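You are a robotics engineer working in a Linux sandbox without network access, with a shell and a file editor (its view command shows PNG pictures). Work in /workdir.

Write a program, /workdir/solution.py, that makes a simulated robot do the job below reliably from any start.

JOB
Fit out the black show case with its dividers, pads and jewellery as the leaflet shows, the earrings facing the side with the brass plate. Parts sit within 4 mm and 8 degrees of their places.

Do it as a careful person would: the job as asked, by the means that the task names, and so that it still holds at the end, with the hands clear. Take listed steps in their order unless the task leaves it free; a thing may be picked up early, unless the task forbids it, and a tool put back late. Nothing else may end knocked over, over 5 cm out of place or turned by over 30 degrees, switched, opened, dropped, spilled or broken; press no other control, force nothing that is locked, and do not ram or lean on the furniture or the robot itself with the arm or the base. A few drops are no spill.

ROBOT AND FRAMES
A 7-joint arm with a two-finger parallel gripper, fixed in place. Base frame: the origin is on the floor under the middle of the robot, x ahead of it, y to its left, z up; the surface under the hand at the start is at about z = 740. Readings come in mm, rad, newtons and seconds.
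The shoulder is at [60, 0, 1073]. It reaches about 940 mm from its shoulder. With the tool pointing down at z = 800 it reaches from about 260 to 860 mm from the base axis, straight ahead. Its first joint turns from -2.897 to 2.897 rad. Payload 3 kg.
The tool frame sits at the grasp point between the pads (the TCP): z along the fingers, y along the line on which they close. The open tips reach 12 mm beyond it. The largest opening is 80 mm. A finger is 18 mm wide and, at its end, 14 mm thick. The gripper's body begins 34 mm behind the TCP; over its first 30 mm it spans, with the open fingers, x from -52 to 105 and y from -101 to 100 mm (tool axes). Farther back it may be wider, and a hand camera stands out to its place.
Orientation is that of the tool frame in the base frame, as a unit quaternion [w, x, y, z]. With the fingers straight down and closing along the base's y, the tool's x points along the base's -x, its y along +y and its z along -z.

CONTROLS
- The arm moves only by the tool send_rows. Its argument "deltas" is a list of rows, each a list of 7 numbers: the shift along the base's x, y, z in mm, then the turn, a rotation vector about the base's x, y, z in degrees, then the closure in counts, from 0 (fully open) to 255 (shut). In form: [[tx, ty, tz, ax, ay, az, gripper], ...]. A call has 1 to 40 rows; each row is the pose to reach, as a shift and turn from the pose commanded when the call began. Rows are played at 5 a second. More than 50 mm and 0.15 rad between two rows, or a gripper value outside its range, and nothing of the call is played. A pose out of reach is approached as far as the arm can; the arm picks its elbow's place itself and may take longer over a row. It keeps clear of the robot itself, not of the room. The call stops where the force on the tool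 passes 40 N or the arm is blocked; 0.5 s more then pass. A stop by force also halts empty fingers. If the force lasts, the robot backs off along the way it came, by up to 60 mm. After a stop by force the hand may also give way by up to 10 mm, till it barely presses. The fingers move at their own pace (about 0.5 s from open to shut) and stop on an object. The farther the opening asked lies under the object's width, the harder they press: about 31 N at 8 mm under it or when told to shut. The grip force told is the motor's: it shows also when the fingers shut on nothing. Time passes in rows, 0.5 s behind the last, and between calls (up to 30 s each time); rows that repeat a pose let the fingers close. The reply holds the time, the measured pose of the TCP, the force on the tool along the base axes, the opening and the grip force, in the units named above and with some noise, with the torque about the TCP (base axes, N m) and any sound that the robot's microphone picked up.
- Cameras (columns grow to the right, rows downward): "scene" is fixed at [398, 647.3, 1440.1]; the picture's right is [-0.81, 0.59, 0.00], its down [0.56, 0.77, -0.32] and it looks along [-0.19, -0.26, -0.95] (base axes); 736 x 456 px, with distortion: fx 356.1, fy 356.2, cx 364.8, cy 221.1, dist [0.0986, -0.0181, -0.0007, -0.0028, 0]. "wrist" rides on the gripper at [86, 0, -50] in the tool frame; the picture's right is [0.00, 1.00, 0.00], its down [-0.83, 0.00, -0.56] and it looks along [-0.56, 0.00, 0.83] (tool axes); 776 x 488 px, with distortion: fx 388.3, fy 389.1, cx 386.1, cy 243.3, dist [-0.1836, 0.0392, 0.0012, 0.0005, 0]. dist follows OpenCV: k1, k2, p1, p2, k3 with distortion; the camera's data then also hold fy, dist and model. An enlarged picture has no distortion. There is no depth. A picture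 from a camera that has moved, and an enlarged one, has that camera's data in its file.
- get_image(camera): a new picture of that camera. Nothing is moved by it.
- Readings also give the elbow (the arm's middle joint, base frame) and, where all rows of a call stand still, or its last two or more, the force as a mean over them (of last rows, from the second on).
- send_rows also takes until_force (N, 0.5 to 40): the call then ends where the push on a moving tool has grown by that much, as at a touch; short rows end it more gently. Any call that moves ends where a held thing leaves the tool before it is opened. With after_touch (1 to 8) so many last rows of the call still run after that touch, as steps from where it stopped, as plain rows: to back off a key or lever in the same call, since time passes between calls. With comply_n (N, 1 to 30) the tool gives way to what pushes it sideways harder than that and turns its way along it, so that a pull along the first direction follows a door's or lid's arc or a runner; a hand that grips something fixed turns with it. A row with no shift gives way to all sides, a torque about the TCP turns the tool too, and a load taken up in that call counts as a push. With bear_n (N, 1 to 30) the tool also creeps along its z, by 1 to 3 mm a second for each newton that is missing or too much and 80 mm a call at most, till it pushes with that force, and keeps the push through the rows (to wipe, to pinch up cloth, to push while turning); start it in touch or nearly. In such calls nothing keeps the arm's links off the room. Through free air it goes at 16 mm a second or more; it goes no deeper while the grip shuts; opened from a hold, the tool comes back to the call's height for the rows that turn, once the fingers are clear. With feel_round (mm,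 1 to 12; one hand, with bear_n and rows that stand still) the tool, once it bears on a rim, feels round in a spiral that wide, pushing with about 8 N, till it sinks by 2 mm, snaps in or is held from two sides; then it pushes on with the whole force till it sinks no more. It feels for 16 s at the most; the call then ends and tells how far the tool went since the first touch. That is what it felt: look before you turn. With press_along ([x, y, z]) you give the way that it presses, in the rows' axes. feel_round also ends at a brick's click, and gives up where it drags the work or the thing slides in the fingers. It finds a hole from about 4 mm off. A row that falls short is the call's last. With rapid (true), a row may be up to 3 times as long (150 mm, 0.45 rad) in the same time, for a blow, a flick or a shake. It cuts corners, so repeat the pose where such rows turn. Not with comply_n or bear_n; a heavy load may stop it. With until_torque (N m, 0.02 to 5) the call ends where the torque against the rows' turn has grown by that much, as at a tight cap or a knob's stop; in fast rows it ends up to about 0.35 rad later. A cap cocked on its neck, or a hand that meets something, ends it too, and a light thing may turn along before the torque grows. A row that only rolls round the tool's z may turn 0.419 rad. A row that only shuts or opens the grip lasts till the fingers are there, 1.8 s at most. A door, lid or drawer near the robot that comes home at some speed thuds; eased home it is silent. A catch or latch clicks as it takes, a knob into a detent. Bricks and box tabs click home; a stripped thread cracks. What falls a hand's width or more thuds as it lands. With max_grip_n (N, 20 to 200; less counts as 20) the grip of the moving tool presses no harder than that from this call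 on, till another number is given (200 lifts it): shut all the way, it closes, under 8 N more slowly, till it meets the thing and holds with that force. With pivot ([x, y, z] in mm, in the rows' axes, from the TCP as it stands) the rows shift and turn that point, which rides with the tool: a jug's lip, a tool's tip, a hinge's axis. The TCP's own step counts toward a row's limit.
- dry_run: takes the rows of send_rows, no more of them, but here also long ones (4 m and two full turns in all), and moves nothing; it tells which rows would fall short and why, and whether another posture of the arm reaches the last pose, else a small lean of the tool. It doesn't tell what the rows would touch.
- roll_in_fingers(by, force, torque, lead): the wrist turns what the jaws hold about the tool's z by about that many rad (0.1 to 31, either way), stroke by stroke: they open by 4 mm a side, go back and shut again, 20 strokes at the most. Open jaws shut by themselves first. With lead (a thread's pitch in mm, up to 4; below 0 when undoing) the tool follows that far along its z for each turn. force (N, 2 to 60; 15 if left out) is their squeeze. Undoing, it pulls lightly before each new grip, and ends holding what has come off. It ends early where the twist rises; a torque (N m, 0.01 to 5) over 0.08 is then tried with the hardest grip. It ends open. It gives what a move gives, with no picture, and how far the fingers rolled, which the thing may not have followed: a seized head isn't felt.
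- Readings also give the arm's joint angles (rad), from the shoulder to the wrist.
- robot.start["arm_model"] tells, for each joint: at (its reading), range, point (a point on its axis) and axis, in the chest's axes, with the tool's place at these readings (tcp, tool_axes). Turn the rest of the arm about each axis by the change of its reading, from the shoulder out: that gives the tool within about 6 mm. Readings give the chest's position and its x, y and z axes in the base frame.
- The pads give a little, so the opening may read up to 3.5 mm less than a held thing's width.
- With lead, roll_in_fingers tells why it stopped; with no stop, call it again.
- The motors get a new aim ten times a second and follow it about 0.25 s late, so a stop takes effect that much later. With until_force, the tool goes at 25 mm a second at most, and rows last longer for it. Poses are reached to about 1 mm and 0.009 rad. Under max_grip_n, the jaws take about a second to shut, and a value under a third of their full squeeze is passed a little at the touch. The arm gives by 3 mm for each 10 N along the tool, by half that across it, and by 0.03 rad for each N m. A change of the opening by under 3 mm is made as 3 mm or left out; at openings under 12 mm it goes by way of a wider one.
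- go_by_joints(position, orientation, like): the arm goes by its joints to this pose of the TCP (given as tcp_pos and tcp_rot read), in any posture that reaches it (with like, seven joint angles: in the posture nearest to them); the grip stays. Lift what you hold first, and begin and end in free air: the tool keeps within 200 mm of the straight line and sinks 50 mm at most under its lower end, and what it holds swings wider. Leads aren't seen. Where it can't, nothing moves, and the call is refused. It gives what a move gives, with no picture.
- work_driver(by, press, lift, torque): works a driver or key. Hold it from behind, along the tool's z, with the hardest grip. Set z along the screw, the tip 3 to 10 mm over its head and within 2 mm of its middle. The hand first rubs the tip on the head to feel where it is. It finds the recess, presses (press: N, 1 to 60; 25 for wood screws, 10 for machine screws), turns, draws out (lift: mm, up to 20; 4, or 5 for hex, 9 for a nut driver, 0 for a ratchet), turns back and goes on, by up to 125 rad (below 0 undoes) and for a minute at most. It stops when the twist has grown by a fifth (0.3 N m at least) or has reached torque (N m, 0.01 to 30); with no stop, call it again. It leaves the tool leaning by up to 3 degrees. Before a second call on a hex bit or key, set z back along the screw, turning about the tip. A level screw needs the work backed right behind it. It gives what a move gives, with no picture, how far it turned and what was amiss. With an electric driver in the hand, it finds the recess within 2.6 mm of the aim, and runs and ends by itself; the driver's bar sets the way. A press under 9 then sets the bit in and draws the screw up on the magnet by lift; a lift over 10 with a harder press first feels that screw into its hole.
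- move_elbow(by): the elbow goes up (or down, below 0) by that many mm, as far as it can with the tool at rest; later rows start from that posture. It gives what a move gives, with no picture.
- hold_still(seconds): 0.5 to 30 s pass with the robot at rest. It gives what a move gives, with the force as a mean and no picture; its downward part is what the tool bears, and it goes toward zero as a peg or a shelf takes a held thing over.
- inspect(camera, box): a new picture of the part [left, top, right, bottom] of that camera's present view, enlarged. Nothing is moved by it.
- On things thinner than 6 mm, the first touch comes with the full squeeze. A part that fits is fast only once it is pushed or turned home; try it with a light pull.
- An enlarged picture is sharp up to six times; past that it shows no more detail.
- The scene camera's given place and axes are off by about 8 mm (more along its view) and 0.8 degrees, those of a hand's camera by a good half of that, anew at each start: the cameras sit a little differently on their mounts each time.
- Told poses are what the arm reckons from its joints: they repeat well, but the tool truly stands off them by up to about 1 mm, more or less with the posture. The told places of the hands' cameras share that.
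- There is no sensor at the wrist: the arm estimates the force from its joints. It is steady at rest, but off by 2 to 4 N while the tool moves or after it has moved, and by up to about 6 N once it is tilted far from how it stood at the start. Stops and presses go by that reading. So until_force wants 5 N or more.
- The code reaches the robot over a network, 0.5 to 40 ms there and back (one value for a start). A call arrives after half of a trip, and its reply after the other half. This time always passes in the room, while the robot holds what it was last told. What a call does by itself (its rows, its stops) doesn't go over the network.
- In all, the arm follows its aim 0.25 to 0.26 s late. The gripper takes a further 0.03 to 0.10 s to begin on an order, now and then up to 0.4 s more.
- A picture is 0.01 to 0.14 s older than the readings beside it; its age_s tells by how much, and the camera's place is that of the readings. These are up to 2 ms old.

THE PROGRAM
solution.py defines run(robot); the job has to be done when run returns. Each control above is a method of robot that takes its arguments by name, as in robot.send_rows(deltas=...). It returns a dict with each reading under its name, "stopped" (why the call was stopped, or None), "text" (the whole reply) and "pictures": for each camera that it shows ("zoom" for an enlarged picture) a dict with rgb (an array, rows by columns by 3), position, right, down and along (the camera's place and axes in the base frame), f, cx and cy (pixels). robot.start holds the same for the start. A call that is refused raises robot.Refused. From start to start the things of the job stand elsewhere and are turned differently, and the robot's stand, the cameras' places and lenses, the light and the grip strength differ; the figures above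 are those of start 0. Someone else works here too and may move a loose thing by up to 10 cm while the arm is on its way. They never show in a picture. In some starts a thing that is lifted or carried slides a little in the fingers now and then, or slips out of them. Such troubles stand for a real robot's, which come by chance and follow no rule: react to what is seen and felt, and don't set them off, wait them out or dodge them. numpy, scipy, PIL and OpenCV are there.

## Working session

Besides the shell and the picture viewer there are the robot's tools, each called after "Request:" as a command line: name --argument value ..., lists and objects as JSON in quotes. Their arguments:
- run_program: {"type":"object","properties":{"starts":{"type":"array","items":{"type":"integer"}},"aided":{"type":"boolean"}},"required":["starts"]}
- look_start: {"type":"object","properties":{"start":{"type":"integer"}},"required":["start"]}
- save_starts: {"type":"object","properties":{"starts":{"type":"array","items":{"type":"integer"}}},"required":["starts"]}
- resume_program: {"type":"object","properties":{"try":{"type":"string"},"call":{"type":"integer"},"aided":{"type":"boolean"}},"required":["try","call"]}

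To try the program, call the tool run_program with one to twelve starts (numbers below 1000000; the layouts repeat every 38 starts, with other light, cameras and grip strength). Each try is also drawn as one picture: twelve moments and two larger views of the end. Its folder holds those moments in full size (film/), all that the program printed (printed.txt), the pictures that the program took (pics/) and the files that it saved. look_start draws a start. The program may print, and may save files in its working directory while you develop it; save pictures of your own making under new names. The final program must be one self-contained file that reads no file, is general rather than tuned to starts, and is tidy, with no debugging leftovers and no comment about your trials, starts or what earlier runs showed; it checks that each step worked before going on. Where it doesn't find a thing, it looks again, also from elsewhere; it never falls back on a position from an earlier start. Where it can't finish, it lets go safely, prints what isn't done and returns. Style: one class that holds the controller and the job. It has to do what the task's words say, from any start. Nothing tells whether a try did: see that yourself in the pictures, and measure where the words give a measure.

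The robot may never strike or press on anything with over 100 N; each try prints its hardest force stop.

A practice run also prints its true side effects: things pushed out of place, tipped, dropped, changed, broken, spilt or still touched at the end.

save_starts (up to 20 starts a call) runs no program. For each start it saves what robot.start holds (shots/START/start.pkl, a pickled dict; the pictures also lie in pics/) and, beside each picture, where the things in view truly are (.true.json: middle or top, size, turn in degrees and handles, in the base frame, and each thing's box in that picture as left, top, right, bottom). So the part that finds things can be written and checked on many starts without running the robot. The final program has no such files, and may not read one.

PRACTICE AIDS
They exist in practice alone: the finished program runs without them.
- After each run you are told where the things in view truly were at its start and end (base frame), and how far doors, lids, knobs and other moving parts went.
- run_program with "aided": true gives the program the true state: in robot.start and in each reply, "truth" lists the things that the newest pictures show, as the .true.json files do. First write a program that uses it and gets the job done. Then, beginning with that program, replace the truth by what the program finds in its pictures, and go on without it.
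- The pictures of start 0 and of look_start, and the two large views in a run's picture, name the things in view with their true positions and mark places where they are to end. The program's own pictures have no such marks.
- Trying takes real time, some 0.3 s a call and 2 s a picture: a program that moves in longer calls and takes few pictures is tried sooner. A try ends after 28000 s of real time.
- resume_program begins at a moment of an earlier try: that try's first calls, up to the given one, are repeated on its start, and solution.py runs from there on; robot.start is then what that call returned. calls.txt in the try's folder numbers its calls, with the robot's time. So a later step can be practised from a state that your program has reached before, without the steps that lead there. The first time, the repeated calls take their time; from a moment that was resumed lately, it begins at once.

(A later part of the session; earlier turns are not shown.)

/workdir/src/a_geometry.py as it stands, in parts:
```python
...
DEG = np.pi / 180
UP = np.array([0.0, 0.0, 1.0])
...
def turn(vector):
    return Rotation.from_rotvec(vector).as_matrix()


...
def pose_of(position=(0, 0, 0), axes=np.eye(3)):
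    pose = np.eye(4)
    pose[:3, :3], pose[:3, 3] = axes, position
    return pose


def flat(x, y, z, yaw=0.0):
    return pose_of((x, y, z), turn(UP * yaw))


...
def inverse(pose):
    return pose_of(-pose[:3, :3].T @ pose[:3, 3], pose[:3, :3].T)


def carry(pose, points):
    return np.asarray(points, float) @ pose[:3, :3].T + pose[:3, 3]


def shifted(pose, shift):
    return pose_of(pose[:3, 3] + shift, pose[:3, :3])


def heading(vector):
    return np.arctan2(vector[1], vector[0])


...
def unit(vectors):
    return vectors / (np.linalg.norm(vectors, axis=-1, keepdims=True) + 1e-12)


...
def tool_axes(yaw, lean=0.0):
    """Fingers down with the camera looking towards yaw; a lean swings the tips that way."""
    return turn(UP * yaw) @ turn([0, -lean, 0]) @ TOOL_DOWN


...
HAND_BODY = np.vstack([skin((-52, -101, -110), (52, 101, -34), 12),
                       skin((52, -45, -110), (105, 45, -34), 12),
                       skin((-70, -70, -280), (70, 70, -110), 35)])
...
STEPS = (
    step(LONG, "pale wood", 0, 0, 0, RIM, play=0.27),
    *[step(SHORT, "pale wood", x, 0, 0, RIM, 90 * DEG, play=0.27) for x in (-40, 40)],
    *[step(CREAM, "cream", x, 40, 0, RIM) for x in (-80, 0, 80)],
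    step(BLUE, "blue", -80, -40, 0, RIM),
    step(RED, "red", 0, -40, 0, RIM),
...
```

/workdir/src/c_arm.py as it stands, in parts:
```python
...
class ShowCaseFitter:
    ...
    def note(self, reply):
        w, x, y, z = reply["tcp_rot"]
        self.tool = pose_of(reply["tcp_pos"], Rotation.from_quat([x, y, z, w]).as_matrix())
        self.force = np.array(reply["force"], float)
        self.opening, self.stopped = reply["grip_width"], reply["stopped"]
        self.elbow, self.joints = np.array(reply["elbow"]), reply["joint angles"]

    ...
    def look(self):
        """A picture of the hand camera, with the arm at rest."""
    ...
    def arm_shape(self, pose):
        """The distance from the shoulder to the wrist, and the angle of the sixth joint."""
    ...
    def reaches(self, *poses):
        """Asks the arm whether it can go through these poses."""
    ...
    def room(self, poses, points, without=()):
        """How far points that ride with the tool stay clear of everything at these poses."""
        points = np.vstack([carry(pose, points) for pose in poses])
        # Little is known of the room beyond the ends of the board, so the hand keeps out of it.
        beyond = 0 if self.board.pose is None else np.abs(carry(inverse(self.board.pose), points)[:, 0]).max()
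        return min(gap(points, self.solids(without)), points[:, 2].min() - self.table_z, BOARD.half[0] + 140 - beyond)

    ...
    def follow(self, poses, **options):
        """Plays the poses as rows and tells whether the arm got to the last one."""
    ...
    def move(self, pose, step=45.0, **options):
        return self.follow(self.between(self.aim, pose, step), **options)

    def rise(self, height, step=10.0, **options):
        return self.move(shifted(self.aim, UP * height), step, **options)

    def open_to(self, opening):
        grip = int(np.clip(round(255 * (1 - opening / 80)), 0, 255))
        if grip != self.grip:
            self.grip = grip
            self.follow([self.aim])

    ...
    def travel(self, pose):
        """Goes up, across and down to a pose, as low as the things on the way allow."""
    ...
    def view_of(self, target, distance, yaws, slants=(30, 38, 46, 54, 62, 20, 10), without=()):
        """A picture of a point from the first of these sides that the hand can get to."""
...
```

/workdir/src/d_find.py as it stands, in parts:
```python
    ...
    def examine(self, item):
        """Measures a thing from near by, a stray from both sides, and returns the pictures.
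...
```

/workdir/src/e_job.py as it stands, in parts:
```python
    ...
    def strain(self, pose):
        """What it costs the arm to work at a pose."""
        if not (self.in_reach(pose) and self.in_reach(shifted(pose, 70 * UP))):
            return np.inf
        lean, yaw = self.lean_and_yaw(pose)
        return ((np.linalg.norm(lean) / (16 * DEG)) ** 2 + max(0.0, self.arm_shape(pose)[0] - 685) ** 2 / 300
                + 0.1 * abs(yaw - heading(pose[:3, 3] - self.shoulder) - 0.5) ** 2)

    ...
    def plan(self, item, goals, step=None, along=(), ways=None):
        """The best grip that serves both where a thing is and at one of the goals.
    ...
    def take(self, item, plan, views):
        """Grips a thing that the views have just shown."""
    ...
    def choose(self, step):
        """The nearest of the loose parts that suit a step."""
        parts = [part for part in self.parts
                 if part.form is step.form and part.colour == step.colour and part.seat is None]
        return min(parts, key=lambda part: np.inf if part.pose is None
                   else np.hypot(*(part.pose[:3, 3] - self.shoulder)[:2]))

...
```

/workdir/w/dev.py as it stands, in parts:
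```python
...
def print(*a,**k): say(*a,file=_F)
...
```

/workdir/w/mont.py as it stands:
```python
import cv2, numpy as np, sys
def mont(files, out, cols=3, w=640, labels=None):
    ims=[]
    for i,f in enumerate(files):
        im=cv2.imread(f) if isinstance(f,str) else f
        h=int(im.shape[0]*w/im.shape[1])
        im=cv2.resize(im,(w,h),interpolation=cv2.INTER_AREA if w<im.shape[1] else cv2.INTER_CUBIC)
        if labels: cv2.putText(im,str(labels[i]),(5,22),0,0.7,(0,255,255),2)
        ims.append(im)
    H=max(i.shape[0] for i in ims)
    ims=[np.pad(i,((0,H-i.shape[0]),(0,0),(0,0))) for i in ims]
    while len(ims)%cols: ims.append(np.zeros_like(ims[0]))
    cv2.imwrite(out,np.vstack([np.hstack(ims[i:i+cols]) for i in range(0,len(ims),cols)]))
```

```bash
cd /workdir; sed -n 106,135p runs/025_start271/dev.txt | cut -c1-200; ls runs/025_start271 runs/025_start271/film; echo; sed -n 1,35p runs/025_start267/dev.txt | cut -c1-200; cat w/show.py; cat w/lib.py
```

```text
DROP pale wood short row 6 at [399.7 346.3 832.5] call 266
   travel P(463.9 393.6 837.5 y-133.25 t180.0) -> False   v47
   line_up short/pale wood P(0.0 0.0 0.0 y0.00 t0.0) -> None   v47
   put_down plan(c1.1 lean 0/0 yaw 136/47 open 16) P(337.3 299.3 776.6 y-43.90 t180.0) -> False   v47
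   examine pale wood short -> [view52,view51] shor:0.37 shor:0.92 shor:0.91 shor:0.81 shor:0.84  v52
  STRAY pale wood short found [409.17 328.92 753.04] tilt 94 board [ 46. -38.  13.] truth ([409.0, 326.0, 751.0], -44.0, 90, [749.0, 753.0])
   plan pale wood short short/pale wood -> None   v52
   plan pale wood short -> None   v52
   plan pale wood short -> None   v52
   plan pale wood short -> None   v52
   plan pale wood short -> None   v52
   plan pale wood short -> None   v52
   plan pale wood short -> None   v52
   plan pale wood short -> None   v52
   plan pale wood short -> None   v52
   plan pale wood short -> None   v52
   plan pale wood short -> None   v52
   plan pale wood short -> None   v52
   plan pale wood short -> None   v52
   plan pale wood short -> None   v52
   plan pale wood short -> None   v52
   plan pale wood short -> None   v52
   plan pale wood short -> None   v52
   stand_up pale wood short -> False   v52
   examine pale wood short -> [view54,view53] shor:0.87 shor:0.86  v54
  STRAY pale wood short found [415.51 326.89 745.55] tilt 111 board [ 52. -35.   5.] truth ([409.0, 326.0, 751.0], -44.0, 90, [749.0, 753.0])
   plan pale wood short short/pale wood -> None   v54
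   plan pale wood short -> None   v54
   plan pale wood short -> None   v54
   plan pale wood short -> None   v54
runs/025_start271:
calls.txt
dev.txt
film
film.png
log.pkl
pics
printed.txt
solution.py

runs/025_start271/film:
00_0s.png
01_30s.png
02_74s.png
03_100s.png
04_131s.png
05_156s.png
06_194s.png
07_228s.png
08_289s.png
09_362s.png
10_448s.png
11_583s.png

prepare True []
== step 0 long/pale wood call 32 t 38 real 89
   examine pale wood long -> [view8] long:0.99  v8
   plan pale wood long long/pale wood -> plan(c0.8 lean 0/0 yaw 135/135 open 16)   v8
   take pale wood long plan(c0.8 lean 0/0 yaw 135/135 open 16) -> True long:0.96 open 3.3 v9
      held 0.982 0.983 P(-0.0 0.1 0.1 y-0.02 t0.3) P(-0.2 0.1 0.6 y-0.02 t0.3)
      miss [ -0.07  -0.09 -31.61  -0.07   0.33 -32.78]
DROP pale wood long row 0 at [605.4 278.1 818.7] call 48
   line_up long/pale wood P(0.0 0.0 0.0 y180.00 t0.0) -> None long:0.98 long:0.98 case:0.89 case:0.89  v10
   put_down plan(c0.8 lean 0/0 yaw 135/135 open 16) P(506.3 177.7 775.3 y-45.13 t180.0) -> False   v10
   examine pale wood long -> [view15,view14] long:0.23 long:0.93 long:0.93 long:0.96 long:0.97  v15
  STRAY pale wood long found [543.12 322.76 762.88] tilt 3 board [-25.  54.  24.] truth ([539.0, 323.0, 766.0], -45.0, 0, [755.0, 777.0])
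   plan pale wood long long/pale wood -> plan(c0.7 lean 0/0 yaw 136/135 open 16)   v15
   take pale wood long plan(c0.7 lean 0/0 yaw 136/135 open 16) -> True long:0.88 long:0.88 open 3.3 v16
      held 0.979 0.972 P(-1.4 -0.2 -0.8 y-0.14 t0.8) P(-0.7 -0.0 -3.3 y-0.14 t0.3)
   refit_case view17 -> None case:0.26 case:0.28  v17
   refit_base view17 long/pale wood -> None case:0.26 case:0.28  v17
   line_up long/pale wood P(0.0 0.0 0.0 y180.00 t0.0) -> None long:0.97 case:0.26 case:0.28 case:0.82 case:0.82 case:0.82  v18
      held 0.975 0.979 P(-1.4 -0.2 -0.9 y-0.01 t0.9) P(-0.7 -0.0 -3.5 y-0.02 t0.2)
      miss [  0.25  -0.5  -32.13   0.23   0.31 -31.88]
      held 0.982 0.983 P(-1.4 -0.2 -0.9 y0.01 t0.9) P(-0.8 -0.1 -3.1 y0.02 t0.3)
      miss [-0.45  0.14 -0.38 -0.44 -0.66 -0.02]
      held 0.974 0.979 P(-1.4 -0.2 -0.9 y0.03 t0.9) P(-0.8 -0.1 -3.0 y0.03 t0.4)
      miss [-0.03  0.1  -0.03 -0.   -1.44  0.22]
      held 0.98 0.984 P(-1.4 -0.2 -0.9 y0.04 t0.9) P(-0.8 -0.1 -2.9 y0.04 t0.3)
      miss [-0.38  0.08 -0.25 -0.37 -0.17  0.34]
   ! call 106 stopped in row 9: touch F [0.8, 0.1, 0.3] open 3.3 at [579.7, 287.8, 795.3] 
      insert None 19.7 [0.8 0.1 0.3]
      insert None -1.38 [ 0.8  1.3 -0.7]
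      seat [-0.   -0.27  0.32] 2.04 0.99
   check_seat pale wood long long/pale wood -> True case:0.96 case:0.96 long:0.99 long:0.99  v23
== step 1 short/pale wood call 113 t 168 real 212
   examine pale wood short -> [view24] shor:1.00  v24
   plan pale wood short short/pale wood -> plan(c1.2 lean 0/0 yaw 135/45 open 16)   v24
   take pale wood short plan(c1.2 lean 0/0 yaw 135/45 open 16) -> True shor:0.98 open 3.3 v25
import sys; sys.path.insert(0,'/workdir/w')
from lib import *
L=Log(sys.argv[1]); ns=[int(x) for x in sys.argv[2].split(',')]; cols=int(sys.argv[3]) if len(sys.argv)>3 else 2; w=int(sys.argv[4]) if len(sys.argv)>4 else 776
mont([L.show(n,1) for n in ns],'/workdir/w/m.png',cols,w,ns)
import pickle,sys,numpy as np
_src=''.join(open('/workdir/src/'+f).read() for f in sorted(__import__('os').listdir('/workdir/src')) if f.endswith('.py'))
exec(compile(_src,'/workdir/w/_all.py','exec'),globals())
open('/workdir/w/_all.py','w').write(_src)
sys.path.insert(0,'/workdir/w')
from mont import mont
np.set_printoptions(precision=2,suppress=True,linewidth=170)
def load(path):
    d=pickle.load(open(path,'rb'))
    for v in d['views'].values(): v.image=v.image.astype(np.float32)/255; v.places={}; v.field=edge_field(v.image,.8)
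    return d
def bgr(view): return np.ascontiguousarray((view.image[...,::-1]*255).clip(0,255).astype(np.uint8))
def draw(view,items,scale=2,blockers=(),up=True,crop=None):
    im=cv2.resize(bgr(view),None,fx=scale,fy=scale,interpolation=cv2.INTER_CUBIC)
    allp=[]
    for it in items:
        form,pose=it[:2]; col=it[2] if len(it)>2 else (0,255,0)
        e=visible_edges(view,form,pose,blockers)
        if not len(e): continue
        px=(project(view,carry(inverse(view.camera)@pose,e[:,:3]))+.5)*scale-.5; allp.append(px)
        for p in px: cv2.circle(im,(int(round(p[0]*16)),int(round(p[1]*16))),14,col,-1,cv2.LINE_AA,4)
    if crop and allp:
        a=np.vstack(allp); c=(a.min(0)+a.max(0))/2; h=max((a.max(0)-a.min(0)).max()/2+crop*scale,20)
        im=cv2.getRectSubPix(im,(int(2*h),int(2*h)),(float(c[0]),float(c[1])))
    return np.ascontiguousarray(im[::-1,::-1]) if up else im
def loadc(s):
    import glob
    p=sorted(glob.glob(f'/workdir/runs/01[01]_start{s}/data.pkl'))[-1]
    d=load(p); m,cs=pickle.load(open(p.replace('data','cal'),'rb'))
    for v in d['views'].values(): v.camera=v.tool@m
    if np.cos(heading(cs[:3,1])-heading(cs[:3,3]))<0: cs=cs@flat(0,0,0,np.pi)
    d['cal']=m; d['case']=cs
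    return d
SETS=(13,17,38,41,42,44,49,54,60,62,64,70)
class FakeRobot:
    class Refused(Exception): pass
    def __init__(s): s.start=pickle.load(open('/workdir/shots/0/start.pkl','rb'))
    def dry_run(s,**k): return {'text':'every row is in reach'}
def fitter(d):
    f=ShowCaseFitter(FakeRobot()); f.mount=d['cal']; f.case.pose=d['case']; f.table_z=d['case'][2,3]-9; f.facing=heading(d['case'][:3,1]); return f
def compare(f,T):
    o=''
    for it in f.things:
        if it.pose is None: o+=' MISSING:'+it.name; continue
        c=carry(it.pose,(0,0,it.form.height/2)); key={'long':'long','short':'short','cream':'cream','blue':'blue','red':'red '}.get(it.form.kind,it.form.kind)
        ts=[t for t in T if key in t['name'].replace('earring','') and (it.form.turns in(2,4) or it.colour in t['name'])]
        if not ts or it in f.things[:5]: continue
        t=min(ts,key=lambda t:np.linalg.norm(c-t['centre'])); e=c-t['centre']+[0,0,.7]
        dy=(heading(it.pose[:3,0])/DEG-t['yaw']); m=360/it.form.turns if it.form.turns else 1e-9; dy=(dy+m/2)%m-m/2
        dt=tilt_of(it.pose)/DEG-t['tilt']
        if np.linalg.norm(e)>1.8 or abs(dy)>1.5 or abs(dt)>2.5: o+=' [%s %s y%.1f t%.0f/%d]'%(it.name,e.round(1),dy,tilt_of(it.pose)/DEG,t['tilt'])
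    return o
def ortho(view,frame,half,step):
    u,v=np.meshgrid(*[np.arange(-h,h+step/2,step) for h in half])
    c=sample(view.image,project(view,carry(inverse(view.camera)@frame,np.stack([u,v,0*u],-1))),cv2.INTER_CUBIC)
    return np.ascontiguousarray((c[::-1,:,::-1]*255).clip(0,255).astype(np.uint8))
def grid(im,half,step,every=10):
    for t in range(-int(half[0])//every*every,int(half[0])+1,every):
        x=int((t+half[0])/step); cv2.line(im,(x,0),(x,8 if t%50 else 20),(0,255,255)); cv2.line(im,(x,im.shape[0]-(8 if t%50 else 20)),(x,im.shape[0]),(0,255,255))
    for t in range(-int(half[1])//every*every,int(half[1])+1,every):
        y=int((half[1]-t)/step); cv2.line(im,(0,y),(8 if t%50 else 20,y),(0,255,255)); cv2.line(im,(im.shape[1]-(8 if t%50 else 20),y),(im.shape[1],y),(0,255,255))
    return im
FORMS={f.kind:f for f in (CASE,LONG,SHORT,CREAM,BLUE,RED,RING,BANGLE,CARD,DIVIDER_HOLDER,CARD_HOLDER,BOARD,LEAFLET)}
class Log:
    def __init__(s,run):
        s.d=pickle.load(open(f'/workdir/runs/{run}/log.pkl','rb')); s.c={}
        s.gain=s.d['views'][-1]['state'].get('gain')
        if s.gain is None:
            s.gain=np.ones(3,np.float32); b=[v for v,k,p,su in s.d['fits'] if k=='board']
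            if b:
                f=s.fitter(b[0][-1]+1); vs=[s.view(n) for n in b[0]]
                for v in vs: v.camera=v.tool@f.mount
                for it in f.things[1:]: it.pose=None
                f.balance_colours([],vs); s.gain=f.gain; s.c={}
    def view(s,n):
        if n not in s.c:
            r=s.d['views'][n]; im=cv2.imdecode(r['jpg'],1)[...,::-1].astype(np.float32)/255*s.gain
            s.c[n]=SimpleNamespace(image=im,field=edge_field(im,.8),places={},n=n,**{k:r[k] for k in ('tool','camera','focal','centre','dist','fingers')})
        return s.c[n]
    def fits(s,n): return [(FORMS[k],p,su) for vs,k,p,su in s.d['fits'] if vs[-1]==n]
    def fitter(s,n):
        f=ShowCaseFitter(FakeRobot()); d=s.d['views'][n]['state']
        f.mount,f.told_mount,f.aim,f.grip,f.table_z,f.middle,f.facing,f.hold,f.holder_home=[d[k] for k in 'mount told aim grip table_z middle facing hold home'.split()]
        for x,(p,q) in zip(f.things,d['poses']): x.pose,x.seat=p,q
        for x,(p,q) in zip(f.things,d.get('astray',[])): x.astray,x.last=p,q
        f.held=None if d['held'] is None else f.things[d['held']]; f.tool=s.d['views'][n]['tool']; f.dev=lambda *a:None; f.gripped=d.get('gripped')
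        return f
    def show(s,n,scale=1,crop=None,kinds=None):
        cols=[(0,255,0),(0,0,255),(255,255,0),(255,0,255)]
        F=[f for f in s.fits(n) if kinds is None or f[0].kind in kinds]
        return draw(s.view(n),[(f,p,cols[i%4]) for i,(f,p,su) in enumerate(F)],scale,crop=crop)
```

```bash
cd /workdir; OMP_NUM_THREADS=1 python w/show.py 025_start271 51,52 2 776
```

```text
(no output)
```

View /workdir/w/m.png

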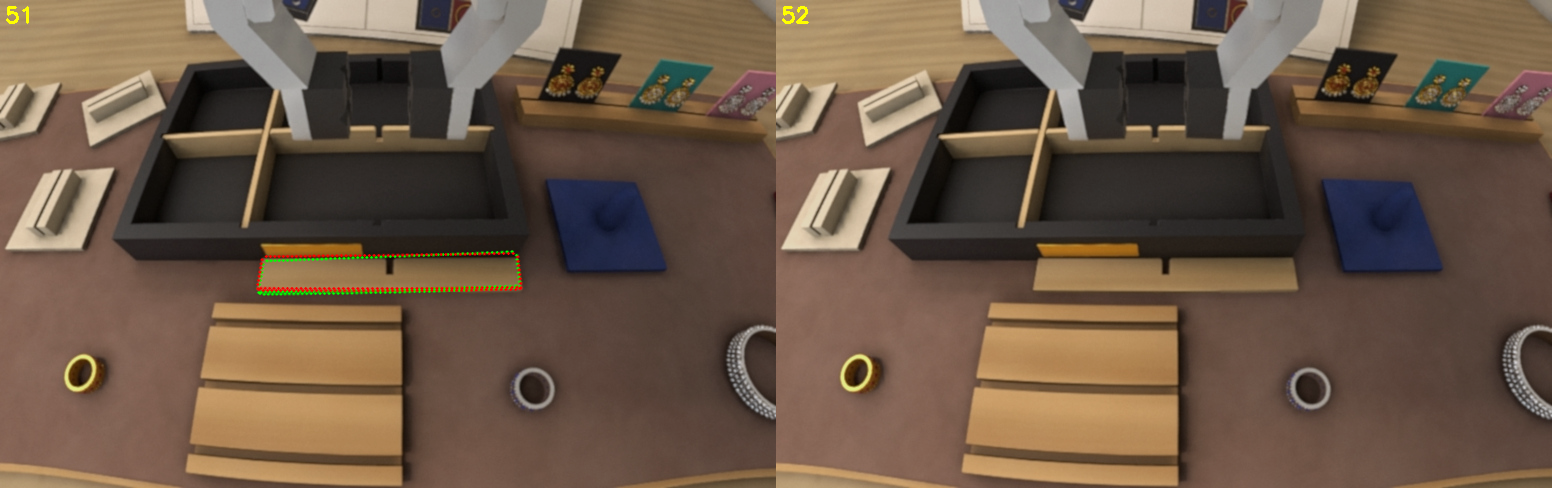

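```bash
cd /workdir; cat w/main_e3.py; cat w/dev.py; cat w/build.py; cat w/ed.py
```

```text
def tr(s,key,near=None):
    s.look(); ts=[t for t in s.robot.truth if key in t['name']]
    if near is not None: ts=sorted(ts,key=lambda t:np.linalg.norm(np.array(t['centre'][:2])-near[:2]))
    return ts[0] if ts else None
def fmt(s,t): return None if t is None else (carry(inverse(s.board.pose),t['centre']).round(),round(t['yaw']-heading(s.board.pose[:3,0])/DEG),t['tilt'],t['foot_top_z'])
def lay(s,item,place,tilt):
    p=place@pose_of((0,0,1.0),turn([tilt,0,0]))@inverse(s.hold)
    s.travel(shifted(p,20*UP)); s.move(p,3,until_force=6); s.held=None; s.open_to(78); s.robot.hold_still(seconds=1); s.rise(50); item.pose=None
def see(s,key,p):
    s.view_of(p,260,[s.facing],range(22,60,4),s.things); t=tr(s,key,p); print(key,fmt(s,t)); return t
def tips(s,point,yaw):
    return min((pose_of(point+12*UP,tool_axes(yaw+k)) for k in (0,np.pi)),key=s.strain)
def drag(s,key,t,opening,shift,spin,force):
    c=np.array(t['centre']); c[2]=t['foot_top_z'][1]; s.open_to(opening)
    p=tips(s,c,(t['yaw']+90)*DEG); s.travel(shifted(p,8*UP)); s.move(shifted(p,-6*UP),1.5,until_force=5); print('  touch',s.tool[2,3]-p[2,3])
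    a=s.aim; s.move(pose_of(a[:3,3]+shift,turn(UP*spin)@a[:3,:3]),5,**({'bear_n':force} if force else {})); print('  dragged',s.force,s.tool[2,3]-p[2,3]); s.aim=s.tool; s.rise(40)
def corner(Q,n,psi,w,side):
    c=turn(UP*psi*side)@-n; e=turn(-UP*side*np.pi/2)@c
    return Q+c*w/2-9*e+12*UP,heading(c)
def pivot(s,key,t,W,n):
    c=np.array(t['centre']); lat=np.cross(UP,n); W=W+lat*((c-W)@lat); gapw=(c-W)@n-32; print('  gap',gapw)
    best=None
    for side,k in product((1,-1),(1,-1)):
        def P(Q,psi,w=79.): 
            p,h=corner(Q-lat*side*4,n,psi,w,side); return pose_of(p,tool_axes(h+k*np.pi/2))
        cost=sum(s.strain(P(W+64*n+.7*UP,psi)) for psi in (60*DEG,0))+s.squeeze(P(W+68*n+.9*UP,60*DEG),79,[])
        if best is None or cost<best[0]: best=(cost,side,k)
    _,side,k=best; print('  best',best)
    s.open_to(79); Q=W+(64+gapw+6)*n
    s.travel(shifted(P(Q,60*DEG),10*UP)); s.move(shifted(P(Q,60*DEG),-3*UP),1,until_force=5); s.note(s.robot.hold_still(seconds=.5)); dz=s.tool[2,3]-P(Q,0)[2,3]; print('  dz',dz)
    W=W+UP*(dz+.7); s.follow([P(W+(70+gapw)*n,60*DEG)]*2); s.move(P(W+62*n,60*DEG),1.5); print('  pushed',fmt(s,tr(s,key,c)),s.force)
    def arc(f): return P(W+n*(64*np.cos(f)-2-4*min(f/.4,1))+UP*(64*np.sin(f)-2*min(f/.4,1)),60*DEG*np.clip((.9-f)/.6,0,1))
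    for a,b in ((0,.12),(.12,.3),(.3,.6),(.6,.9)):
        s.follow([arc(f) for f in np.linspace(a,b,11)[1:]]); print('  arc %.0f'%(b/DEG),fmt(s,tr(s,key,c)),s.force)
    for w in (66,54,42,30,18,0): s.open_to(w)
    print('  shut',s.opening,fmt(s,tr(s,key,c)))
    if s.opening>.5:
        s.rise(20); t=tr(s,key,c); print('  lifted',s.opening,fmt(s,t),carry(inverse(s.tool),t['centre'])); return True
    s.open_to(40); s.rise(60)
def main(s,first):
    B=s.board.pose; bx,by=B[:3,0],B[:3,1]
    for st,key,sign in ((STEPS[13],'black e',1),(STEPS[14],'teal',-1)):
        H=alike(DIVIDER_HOLDER,s.divider_holder.pose,B)
        place=H@flat(55+8,0,0,sign*np.pi/2)     # sign 1: earrings face +x, it falls face down
        item=s.choose(st); v=s.examine(item); plan=s.plan(item,[place]); s.take(item,plan,v); s.rise(14,3)
        lay(s,item,place,sign*20*DEG)
        t=see(s,key,place[:3,3])
        drag(s,key,t,0,bx*40,0,0); t=see(s,key,np.array(t['centre']))
        drag(s,key,t,20,bx*20,40*DEG,4); t=see(s,key,np.array(t['centre']))
        want=carry(H,(55+36,0,0)); d=want-t['centre']; d[2]=0; e=(heading(H[:3,1])/DEG-t['yaw']+90)%180-90
        drag(s,key,t,20,d,e*DEG,4); t=see(s,key,want)
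        if pivot(s,key,t,carry(H,(55,0,0)),H[:3,0]):
            s.travel(shifted(s.aim,bx*200+by*(50 if sign>0 else -10)))
            s.move(shifted(s.aim,-18*UP),3,until_force=5); s.open_to(70); s.rise(60)
        s.examine(s.divider_holder)


# ======== development harness
import pickle,base64,time,traceback
np.set_printoptions(precision=2,suppress=True,linewidth=200)
_F=open('dev.txt','w',buffering=1); say=print
def print(*a,**k): say(*a,file=_F)
class Counting:
    def __init__(s,robot,n0): s.r=robot; s.start=robot.start; s.Refused=robot.Refused; s.n=n0; s.t=robot.start.get('t',0); s.pic=0; s.truth=robot.start.get('truth')
    def __getattr__(s,k):
        f=getattr(s.r,k)
        def g(**kw):
            s.n+=1; r=f(**kw); s.t=r.get('t',s.t); s.q=r.get('joint angles',getattr(s,'q',None))
            if k=='get_image': s.pic+=1; s.truth=r.get('truth')
            if k=='send_rows' and (r['stopped'] or 'out of reach' in r['text']): print('   ! call',s.n,str(r['stopped']).replace('the force on the tool changed by as much as was asked; the commanded pose now lies on the row\'s line, as far along as the tool got','touch'),'F',r['force'],'open',r['grip_width'],'at',r['tcp_pos'],'' if r['stopped'] else r['text'][:300])
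            if k=='send_rows' and ('sound' in r['text'] or 'thud' in r['text'] or 'click' in r['text']): print('   ! sound',s.n,[l for l in r['text'].split('\n') if 'sound' in l or 'thud' in l or 'click' in l])
            if k=='dry_run' and 'fall short' in r['text'] and VERBOSE>1: print('   dry',r['text'][:200])
            return r
        return g
def state_of(s):
    return dict(gain=s.gain,mount=s.mount,told=s.told_mount,aim=s.aim,grip=s.grip,table_z=s.table_z,middle=s.middle,facing=s.facing,poses=[(x.pose,x.seat) for x in s.things],astray=[(x.astray,x.last) for x in s.things],held=None if s.held is None else [x is s.held for x in s.things].index(True),hold=s.hold,gripped=s.gripped,home=s.holder_home)
def set_state(s,d):
    s.mount,s.told_mount,s.aim,s.grip,s.table_z,s.middle,s.facing,s.hold,s.holder_home=[d[k] for k in 'mount told aim grip table_z middle facing hold home'.split()]
    for x,(p,q) in zip(s.things,d['poses']): x.pose,x.seat=p,q
    for x,(p,q) in zip(s.things,d.get('astray',[])): x.astray,x.last=p,q
    s.gain=d.get('gain',s.gain); s.gripped=d.get('gripped'); s.held=None if d['held'] is None else s.things[d['held']]
def brief(x):
    if isinstance(x,SimpleNamespace):
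        if hasattr(x,'name'): return x.name
        if hasattr(x,'image'): return 'view%d'%x.n
        if hasattr(x,'mouth'): return '%s/%s'%(x.form.kind,x.colour)
        if hasattr(x,'take'): return 'plan(c%.1f lean %.0f/%.0f yaw %.0f/%.0f open %.0f%s)'%(x.cost,tilt_of(x.take@pose_of(axes=TOOL_DOWN))/DEG,tilt_of(x.put@pose_of(axes=TOOL_DOWN))/DEG,heading(-x.take[:3,0])/DEG,heading(-x.put[:3,0])/DEG,x.opening,' drop%.0f'%x.drop*(x.drop>0))
        return 'ns'
    if isinstance(x,np.ndarray) and x.shape==(4,4): return 'P(%.1f %.1f %.1f y%.2f t%.1f)'%(*x[:3,3],heading(x[:3,0])/DEG,tilt_of(x)/DEG)
    if isinstance(x,(list,tuple)): return '['+','.join(brief(y) for y in x[:4])+']'
    if isinstance(x,(float,np.floating)): return '%.3g'%x
    return str(x)
def run(robot):
    R=Counting(robot,RESUME[0] if RESUME else 0)
    if RESUME:
        R.start=dict(pickle.loads(base64.b64decode(RESUME[3])),**{k:robot.start[k] for k in ('tcp_pos','tcp_rot','force','grip_width','stopped','elbow','joint angles')})
    s=ShowCaseFitter(R); LOG={'views':[],'fits':[],'steps':{}}; t0=time.time(); sup=[]
    if RESUME: set_state(s,pickle.loads(base64.b64decode(RESUME[2])))
    look=s.look
    def lk():
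        v=look(); v.n=len(LOG['views']); LOG['views'].append(dict(call=R.n,q=R.q,truth=R.truth,state=state_of(s),jpg=cv2.imencode('.jpg',((v.image/s.gain)[...,::-1]*255+.5).clip(0,255).astype(np.uint8),[cv2.IMWRITE_JPEG_QUALITY,97,cv2.IMWRITE_JPEG_SAMPLING_FACTOR,cv2.IMWRITE_JPEG_SAMPLING_FACTOR_444])[1] if KEEP else None,**{k:getattr(v,k) for k in ('tool','camera','focal','centre','dist','fingers')})); return v
    s.look=lk
    bf=globals()['best_fit']
    def bfit(views,form,*a,**k):
        r=bf(views,form,*a,**k); LOG['fits'].append(([v.n for v in views],form.kind,r[0],r[1])); sup.append('%s:%.2f'%(form.kind[:4],r[1])); return r
    globals()['best_fit']=bfit
    def wrap(name,always):
        f=getattr(s,name)
        def g(*a,**k):
            if name=='fit_part':
                i=[x is a[0] for x in STEPS].index(True); LOG['steps'].setdefault(i,(R.n,state_of(s))); print('== step',i,brief(a[0]),'call',R.n,'t %.0f real %.0f'%(R.t,time.time()-t0))
            n=len(sup); r=f(*a,**k)
            if always or r is None or r is False:
                extra=''
                if name=='refit_held': extra=brief(pose_of(axes=TOOL_DOWN)@s.hold)
                if name=='take': extra='open %.1f'%s.opening
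                if name=='insert': extra='F %s'%s.force
                print('  ',name,*[brief(x) for x in a if not isinstance(x,list)][:2],'->',brief(r),' '.join(sup[n:][-6:]),extra,'v%d'%(len(LOG['views'])-1))
            return r
        g.__name__=name; setattr(s,name,g)
    for name in LOUD.split():
        if hasattr(s,name): wrap(name,True)
    for name in 'fit_part travel view_of refit refit_case refit_held refit_base is_there examine seek_case take plan line_up'.split():
        if name not in LOUD.split(): wrap(name,False)
    s.dev=lambda *a: print('     ',*[brief(x) if not (isinstance(x,np.ndarray) and x.shape!=(4,4)) else str(x.ravel()) for x in a])
    try: main(s,RESUME[1] if RESUME else None)
    except Exception as e: traceback.print_exc(file=_F); say('EXC',repr(e))
    finally:
        print('end t %.0f real %.0f'%(R.t,time.time()-t0)); say('seated',sum(p.seat is not None for p in s.parts),'real %.0f'%(time.time()-t0))
        LOG['start']={k:(v if k!='pictures' else {'wrist':{a:b for a,b in v['wrist'].items() if a!='rgb'}}) for k,v in R.start.items() if k not in ('text','truth')}
        pickle.dump(LOG,open('log.pkl','wb'))
import sys,glob,pickle,base64,argparse
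a=argparse.ArgumentParser(); a.add_argument('--resume',nargs=2); a.add_argument('--loud',default='examine plan take line_up insert check_seat'); a.add_argument('--main',default='w/main.py'); a.add_argument('--final',action='store_true'); a.add_argument('-v',type=int,default=1); a.add_argument('--nokeep',action='store_true')
a=a.parse_args()
src=''.join(open(f).read() for f in sorted(glob.glob('/workdir/src/*.py')))
if not a.final:
    res=None
    if a.resume:
        L=pickle.load(open(f'/workdir/runs/{a.resume[0]}/log.pkl','rb')); i=int(a.resume[1]); n,st=L['steps'][i]
        res=(n,i,base64.b64encode(pickle.dumps(st)).decode(),base64.b64encode(pickle.dumps(L['start'])).decode()); print('resume',a.resume[0],'call',n)
    src+=f'\nRESUME={res!r}\nLOUD={a.loud!r}\nVERBOSE={a.v}\nKEEP={not a.nokeep}\n'+open('/workdir/w/dev.py').read()+open('/workdir/'+a.main).read()
compile(src,'solution.py','exec'); open('/workdir/solution.py','w').write(src)
def sub(path,a,b,n=1):
    path='/workdir/src/'+{'a':'a_geometry.py','b':'b_vision.py','c':'c_arm.py','d':'d_find.py','e':'e_job.py'}.get(path,path)
    s=open(path).read(); assert s.count(a)>=1,(path,a); open(path,'w').write(s.replace(a,b) if n==0 else s.replace(a,b,n))
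def method(path,name,text):
    import re
    path='/workdir/src/'+{'a':'a_geometry.py','b':'b_vision.py','c':'c_arm.py','d':'d_find.py','e':'e_job.py'}.get(path,path)
    s=open(path).read(); m=re.search(r'^( *)def %s\('%name,s,re.M); ind=m.group(1)
    e=re.compile(r'\n\n+(?= {0,%d}\S)'%len(ind)).search(s,m.end())
    end=e.start()+1 if e else len(s)
    open(path,'w').write(s[:m.start()]+(text.strip('\n')+'\n' if text.strip() else '')+s[end+(0 if text.strip() else 1):])
```

```bash
cd /workdir; ls runs | grep -E "^0(1[5-9]|2[0-4])" | tr '\n' ' '; echo; grep -H "== step 13" runs/022_*/dev.txt; grep -c . runs/022_start*/dev.txt | head -3; cat w/main_r.py; cat w/main.py; grep -l "DROP .*card" runs/*/dev.txt
```

```text
015_start108 015_start77 015_start78 015_start83 016_start114 016_start115 016_start117 016_start118 016_start120 016_start124 016_start125 016_start127 016_start131 016_start134 016_start139 016_start146 017_start153 017_start155 017_start157 017_start159 017_start161 017_start163 017_start165 017_start166 017_start168 017_start169 017_start171 017_start173 018_start161 019_start161 020_start165 020_start190 020_start193 020_start196 020_start199 020_start202 020_start205 020_start208 020_start211 020_start214 020_start217 020_start220 021_start202 022_start236 022_start250 022_start251 022_start254 022_start256 022_start257 022_start259 022_start261 022_start262 022_start263 022_start264 022_start265 023_start250 024_start266 024_start270 024_start274 024_start278 024_start282 024_start286 024_start290 024_start294 
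runs/022_start236/dev.txt:== step 13 card/black call 407 t 556 real 1038
runs/022_start251/dev.txt:== step 13 card/black call 389 t 546 real 1015
runs/022_start254/dev.txt:== step 13 card/black call 441 t 610 real 1272
runs/022_start256/dev.txt:== step 13 card/black call 535 t 712 real 1706
runs/022_start257/dev.txt:== step 13 card/black call 450 t 631 real 1237
runs/022_start259/dev.txt:== step 13 card/black call 444 t 638 real 1291
runs/022_start261/dev.txt:== step 13 card/black call 410 t 562 real 1113
runs/022_start262/dev.txt:== step 13 card/black call 451 t 614 real 1220
runs/022_start263/dev.txt:== step 13 card/black call 422 t 576 real 1084
runs/022_start264/dev.txt:== step 13 card/black call 398 t 547 real 1020
runs/022_start265/dev.txt:== step 13 card/black call 455 t 615 real 1182
runs/022_start236/dev.txt:293
runs/022_start250/dev.txt:99
runs/022_start251/dev.txt:287
def main(s,first):
    print(s.joints)
    for st in STEPS[first:first+2]: s.fit_part(st)
    s.retreat()
def main(s,first):
    if first is None: s.do_job()
    else: s.fit_out(first); s.retreat()
runs/020_start165/dev.txt
runs/020_start190/dev.txt
runs/020_start193/dev.txt
runs/020_start196/dev.txt
runs/020_start199/dev.txt
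runs/020_start202/dev.txt
runs/020_start205/dev.txt
runs/020_start211/dev.txt
runs/020_start217/dev.txt
runs/020_start220/dev.txt
```

```bash
cd /workdir; cat > w/main_e4.py <<'EOF'
def tr(s,key,near=None):
    s.look(); ts=[t for t in s.robot.truth if key in t['name']]
    return ts[0] if ts else None
def fmt(s,t): return None if t is None else (carry(inverse(s.board.pose),t['centre']).round(1),round(t['yaw']-heading(s.board.pose[:3,0])/DEG),t['tilt'],t['foot_top_z'])
def lay(s,item,place,tilt):
    p=place@pose_of((0,0,1.0),turn([tilt,0,0]))@inverse(s.hold)
    s.travel(shifted(p,20*UP)); s.move(p,3,until_force=6); s.held=None; s.open_to(78); s.robot.hold_still(seconds=1); s.rise(50); item.pose=None
def see(s,key,p):
    s.view_of(p,260,[s.facing],range(22,60,4),s.things); t=tr(s,key,p); print(key,fmt(s,t)); return t
def main(s,first):
    B=s.board.pose; bx,by=B[:3,0],B[:3,1]
    for st,key,sign,X,T in ((STEPS[13],'black e',1,200,30),(STEPS[14],'teal',-1,250,30),(STEPS[15],'pink',-1,150,24)):
        place=B@flat(X+20,-20,9,(0 if sign>0 else np.pi)+20*DEG)
        item=s.choose(st); v=s.examine(item); plan=s.plan(item,[place]); s.take(item,plan,v); s.rise(14,3)
        lay(s,item,place,sign*25*DEG)
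        t=see(s,key,carry(B,(X+25,-50,9)))
        c=np.r_[t['centre'][:2],s.table_z+9]; u=turn(UP*(t['yaw']+90)*DEG)[:,0]; u*=-np.sign(u@by)
        g=carry(B,(X,-170-8+32,9)); w=unit(g-c)
        k=min((1,-1),key=lambda k:s.strain(pose_of(c+12*UP,tool_axes(heading(u)+k*np.pi/2))))
        def P(p,d,h=0): return pose_of(p+(12+h)*UP,tool_axes(heading(d)+k*np.pi/2))
        s.open_to(79); s.travel(P(c,u,15)); s.move(P(c,u,-3),1.5,until_force=5); s.note(s.robot.hold_still(seconds=.5)); dz=s.tool[2,3]-P(c,u)[2,3]; print('  dz',dz,s.force)
        h=dz+.7; s.move(P(c,u,h)); s.open_to(66); print('  open',s.opening,s.grip)
        s.move(P(c,w,h),8); s.move(P(g,w,h),8); s.move(P(g,-by,h),8); print('  dragged',s.force,fmt(s,tr(s,key))); s.open_to(79); s.rise(40)
        t=see(s,key,g)
        c=np.r_[t['centre'][:2],s.table_z+9]; u=turn(UP*(t['yaw']+90)*DEG)[:,0]; u*=-np.sign(u@by)
        tt=T*DEG; R=turn(np.cross(UP,u)*tt)@tool_axes(heading(u)+k*np.pi/2); z=R[:,2]; cl=-np.cos(tt)*u+np.sin(tt)*UP
        print('  z',z@u,z[2],'y.cl',R[:,1]@cl)
        W=32; F=c-32*u
        def Q(tip): return pose_of(tip+W/2*cl-12*z,R)
        low=14.5*np.sin(tt)-9+.7
        s.open_to(W); tip0=F+70*u+low*UP
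        print('  reach',s.strain(Q(tip0)),s.reaches(shifted(Q(tip0),30*UP),Q(tip0)),s.travel(shifted(Q(tip0),25*UP)))
        s.move(shifted(Q(tip0),-4*UP),1.5,until_force=5); s.note(s.robot.hold_still(seconds=.5)); dz=s.tool[2,3]-Q(tip0)[2,3]; print('  dz',dz,s.force)
        low+=dz+.9
        s.follow([Q(F+70*u+low*UP)]*2); s.move(Q(F+60*u+low*UP),1.5); print('  under',fmt(s,tr(s,key)),s.force)
        def arc(f): return Q(F+u*(64*np.cos(f)-4-8*min(f/.3,1))+UP*(64*np.sin(f)+low))
        for a,b in ((0,.12),(.12,.3),(.3,.6),(.6,.85)):
            s.follow([arc(f) for f in np.linspace(a,b,7)[1:]]); print('  arc %.0f'%(b/DEG),fmt(s,tr(s,key)),s.force)
        s.open_to(0); t=tr(s,key); print('  shut',s.opening,fmt(s,t),carry(inverse(s.tool),t['centre']))
        if s.opening>.5:
            s.rise(20); t=tr(s,key); print('  lifted',s.opening,fmt(s,t),carry(inverse(s.tool),t['centre']))
            s.travel(B@pose_of((-250+X-200,-60,70),tool_axes(np.pi/2))); s.open_to(60)
        else: s.open_to(40); s.rise(60)
EOF
python w/build.py --resume 022_start251 13 --main w/main_e4.py
```

```text
resume 022_start251 call 389
```

Request:
resume_program --try "022_start251" --call 389 --aided true

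```text
start 251: the program ran to its end; ended at 806 s after 204 calls; force stops 0; side effects: none; picture: runs/026_start251/film.png
truly, at the start (base frame, mm): black show case middle [527.0, 406.0, 764.0], turned -45.0 degrees; long divider middle [429.0, 306.0, 765.0], turned -45.0 degrees; short divider middle [404.0, 282.0, 765.0], turned -45.0 degrees; short divider middle [379.0, 257.0, 765.0], turned -45.0 degrees; cream slotted pad middle [445.0, 596.0, 758.0], turned -41.0 degrees; pink earring card middle [818.0, 180.0, 785.0], turned -45.0 degrees; cream slotted pad middle [340.0, 656.0, 758.0], turned -45.0 degrees; black earring card middle [698.0, 300.0, 785.0], turned -45.0 degrees; cream slotted pad middle [346.0, 480.0, 758.0], turned 135.0 degrees; teal earring card middle [758.0, 240.0, 785.0], turned -45.0 degrees; blue finger pad middle [283.0, 560.0, 770.0], turned -73.0 degrees; gold band ring middle [225.0, 452.0, 753.0], turned 173.0 degrees; narrow gold bangle middle [145.0, 547.0, 755.0], turned -171.0 degrees; blue finger pad middle [623.0, 218.0, 770.0], turned -45.0 degrees; silver band ring middle [736.0, 168.0, 753.0], turned 96.0 degrees; narrow silver bangle middle [509.0, 87.0, 754.0], turned -101.0 degrees
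truly, at the end (base frame, mm): black show case middle [527.0, 406.0, 764.0], turned -45.0 degrees; long divider middle [527.0, 406.0, 766.0], turned -45.0 degrees; pink earring card middle [495.0, 165.0, 752.0], turned 122.0 degrees; cream slotted pad middle [612.0, 378.0, 764.0], turned 135.0 degrees; black earring card middle [506.0, 100.0, 752.0], turned -5.0 degrees; teal earring card middle [562.0, 77.0, 752.0], turned 132.0 degrees; blue finger pad middle [442.0, 434.0, 776.0], turned -45.0 degrees; gold band ring middle [443.0, 434.0, 764.0], turned 157.0 degrees; blue finger pad middle [555.0, 321.0, 776.0], turned -45.0 degrees; silver band ring middle [556.0, 322.0, 764.0], turned 96.0 degrees; divider holder middle [403.0, 281.0, 755.0], turned -45.0 degrees; brown work board middle [482.0, 360.0, 744.0], turned -45.0 degrees; card holder middle [761.0, 244.0, 756.0], turned -45.0 degrees
seated 13 real 234
```

```bash
cd /workdir; cat runs/026_start251/dev.txt | cut -c1-200
```

```text
   examine black card -> [view0] card:0.76  v0
   plan black card -> plan(c0.6 lean 0/0 yaw -45/-25 open 22)   v0
   take black card plan(c0.6 lean 0/0 yaw -45/-25 open 22) -> True card:0.77 open 1.0 v1
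black e (array([230.6, -47.6,  13.4]), 20, 90, [749.0, 754.0])
   ! call 415 stopped in row 11: touch F [0.1, -1.1, 1.5] open 78.1 at [610.8, 162.7, 761.4] 
  dz 1.570882707876308 [ 0.2 -1.1  1.5]
  open 65.9 45
  dragged [-0.1 -0.6 -0.1] (array([ 198.7, -145.8,   13.5]), -5, 90, [749.0, 754.0])
black e (array([ 198.7, -145.8,   13.5]), -5, 90, [749.0, 754.0])
  z -0.49999999999999994 -0.8660254037844386 y.cl 1.0
  reach inf True True
   ! call 435 stopped in row 19: touch F [0.1, -0.3, 1.0] open 31.7 at [495.7, 96.8, 765.5] 
  dz 0.22857786246299838 [-0.2 -0.6  1.3]
  under (array([ 198. , -143.7,   13.5]), -5, 90, [749.0, 754.0]) [-0.1 -1.8  1.6]
  arc 7 (array([ 199.4, -139.5,   14.5]), -5, 83, [747.0, 760.0]) [ 0.3 -1.3 -0.3]
  arc 17 (array([ 198.7, -133.1,   13.5]), -5, 90, [749.0, 754.0]) [-0.3 -1.  -0.6]
  arc 34 (array([ 198.7, -133.1,   13.5]), -5, 90, [749.0, 754.0]) [ 0.9 -1.1 -0.6]
  arc 49 (array([ 198.7, -133.1,   13.5]), -5, 90, [749.0, 754.0]) [-1.  -1.8 -0.1]
  shut 0.0 (array([ 198.7, -133.1,   13.5]), -5, 90, [749.0, 754.0]) [  1.56 -28.09  55.71]
   examine teal card -> [view13] card:0.98  v13
   plan teal card -> plan(c0.7 lean 0/0 yaw 135/-25 open 22)   v13
   take teal card plan(c0.7 lean 0/0 yaw 135/-25 open 22) -> True card:0.82 open 1.0 v14
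teal (array([280.1, -47.7,  13.4]), 200, 90, [749.0, 754.0])
   ! call 483 stopped in row 12: touch F [-1.0, -1.1, 2.4] open 77.8 at [647.0, 128.1, 761.1] 
  dz 1.1708827078763306 [-0.5 -1.6  1.4]
  open 65.8 45
  dragged [ 0.3 -0.1 -0.1] (array([ 255.9, -148. ,   13.5]), 176, 90, [749.0, 754.0])
teal (array([ 255.9, -148. ,   13.5]), 176, 90, [749.0, 754.0])
  z -0.4999999999999999 -0.8660254037844388 y.cl 1.0000000000000002
  reach 3.7314140551228423 True True
   ! call 503 stopped in row 19: touch F [0.3, 0.4, 3.3] open 31.8 at [534.3, 53.9, 765.6] 
  dz 0.3285778624630211 [0.1 0.3 3.3]
  under (array([ 255.2, -144.5,   13.5]), 176, 90, [749.0, 754.0]) [-0.7 -1.5  1. ]
  arc 7 (array([ 255.2, -143.1,   13.5]), 176, 90, [749.0, 754.0]) [-1.  -0.6  0.2]
  arc 17 (array([ 255.2, -143.1,   13.5]), 176, 90, [749.0, 754.0]) [ 0.5 -1.1  0.4]
  arc 34 (array([ 255.2, -143.1,   13.5]), 176, 90, [749.0, 754.0]) [ 0.3 -1.3  0.2]
  arc 49 (array([ 255.2, -143.1,   13.5]), 176, 90, [749.0, 754.0]) [-0.5 -1.5  0.6]
  shut 0.0 (array([ 255.2, -143.1,   13.5]), 176, 90, [749.0, 754.0]) [  1.11 -34.95  51.75]
   examine pink card -> [view26] card:0.86  v26
   plan pink card -> plan(c1.2 lean 0/0 yaw 135/-25 open 22)   v26
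   take pink card plan(c1.2 lean 0/0 yaw 135/-25 open 22) -> True card:0.82 open 1.0 v27
pink (array([180.4, -48.2,  13.4]), 200, 90, [749.0, 754.0])
   ! call 551 stopped in row 12: touch F [0.5, -0.7, 2.8] open 78.1 at [575.4, 198.3, 761.2] 
  dz 1.3708827078762624 [ 0.4 -0.6  2.1]
  open 65.9 45
  dragged [ 1.2 -3.5  6.9] (array([ 147.1, -128.1,   13.4]), 167, 90, [749.0, 754.0])
pink (array([ 147.1, -128.1,   13.4]), 167, 90, [749.0, 754.0])
  z -0.40673664307579993 -0.913545457642601 y.cl 0.9999999999999999
  reach inf True True
   ! call 571 stopped in row 15: touch F [0.8, -0.7, 1.7] open 32.2 at [470.6, 149.8, 769.3] 
  dz 6.302869602353098 [ 1.  -0.6  1.6]
  under (array([ 147.1, -128.1,   13.4]), 167, 90, [749.0, 754.0]) [-12.6  -7.    6.6]
  arc 7 (array([ 147.1, -128.1,   13.4]), 167, 90, [749.0, 754.0]) [-0.3 -2.1 -0.2]
  arc 17 (array([ 147.1, -128.1,   13.4]), 167, 90, [749.0, 754.0]) [-0.4 -1.   0.2]
  arc 34 (array([ 147.1, -128.1,   13.4]), 167, 90, [749.0, 754.0]) [-0.2 -1.4 -1. ]
  arc 49 (array([ 147.1, -128.1,   13.4]), 167, 90, [749.0, 754.0]) [-0.3  0.2  0.3]
  shut 0.0 (array([ 147.1, -128.1,   13.4]), 167, 90, [749.0, 754.0]) [  0.92 -37.26  55.5 ]
end t 806 real 234
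```

```bash
cd /workdir; python - <<'EOF'
s=open('w/main_e4.py').read()
a=s.index("        tt=T*DEG")
s=s[:a]+'''        W=79; F=c-32*u
        def Q(tip,tt):
            R=turn(np.cross(UP,u)*tt)@tool_axes(heading(u)+k*np.pi/2); z=R[:,2]; cl=-np.cos(tt)*u+np.sin(tt)*UP
            return pose_of(tip+W/2*cl-12*z,R)
        tt=T*DEG; low=14.5*np.sin(tt)-9+.7
        s.open_to(W); tip0=F+72*u+low*UP; p0=Q(tip0,tt)
        print('  reach',s.arm_shape(p0),s.strain(p0),s.reaches(shifted(p0,30*UP),p0),s.room([p0],HAND_BODY),s.travel(shifted(p0,25*UP)),np.round(s.joints,2))
        s.move(shifted(p0,-4*UP),1.5,until_force=5); s.note(s.robot.hold_still(seconds=.5)); dz=s.tool[2,3]-p0[2,3]; print('  dz',dz,s.force,np.round(s.joints,2))
        if dz>3: s.rise(60); continue
        low+=dz+.4
        s.follow([Q(F+72*u+low*UP,tt)]*2); s.move(Q(F+58*u+low*UP,tt),1.5); print('  under',fmt(s,tr(s,key)),s.force,s.tool[2,3]-s.aim[2,3])
        def arc(f): return Q(F+u*(64*np.cos(f)-6-12*min(f/.3,1))+UP*(64*np.sin(f)+low),np.interp(f,(0,.07,.2,.4,.85),(tt,44*DEG,50*DEG,50*DEG,35*DEG)))
        for a,b in ((0,.07),(.07,.2),(.2,.4),(.4,.85)):
            s.follow([arc(f) for f in np.linspace(a,b,7)[1:]]); print('  arc %.0f'%(b/DEG),fmt(s,tr(s,key)),s.force)
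        rows=[]; tip=F+u*(64*np.cos(.85)-18)+UP*(64*np.sin(.85)+low)
        for W in list(range(73,10,-6))+[0,0]:
            s.grip=int(255*(1-W/80)); W=max(W,13); p=Q(tip,35*DEG); rows+=s.rows([p])
        s.note(s.robot.send_rows(deltas=rows)); s.aim=p
        t=tr(s,key); print('  shut',s.opening,fmt(s,t),carry(inverse(s.tool),t['centre']))
        if s.opening>.5:
            s.rise(20); t=tr(s,key); print('  lifted',s.opening,fmt(s,t),carry(inverse(s.tool),t['centre']))
            s.travel(B@pose_of((-250+X-200,-60,70),tool_axes(np.pi/2))); s.open_to(60)
        else: s.open_to(40); s.rise(60)
'''
s=s.replace("((STEPS[13],'black e',1,200,30),(STEPS[14],'teal',-1,250,30),(STEPS[15],'pink',-1,150,24))","((STEPS[13],'black e',1,350,41),(STEPS[14],'teal',-1,280,34),(STEPS[15],'pink',1,210,38))").replace("-170-8+32","-170-16+32").replace("X+20,-20","X-20,-20").replace("X+25,-50","X-15,-50")
open('w/main_e5.py','w').write(s)
EOF
python w/build.py --resume 022_start251 13 --main w/main_e5.py
```

```text
resume 022_start251 call 389
```

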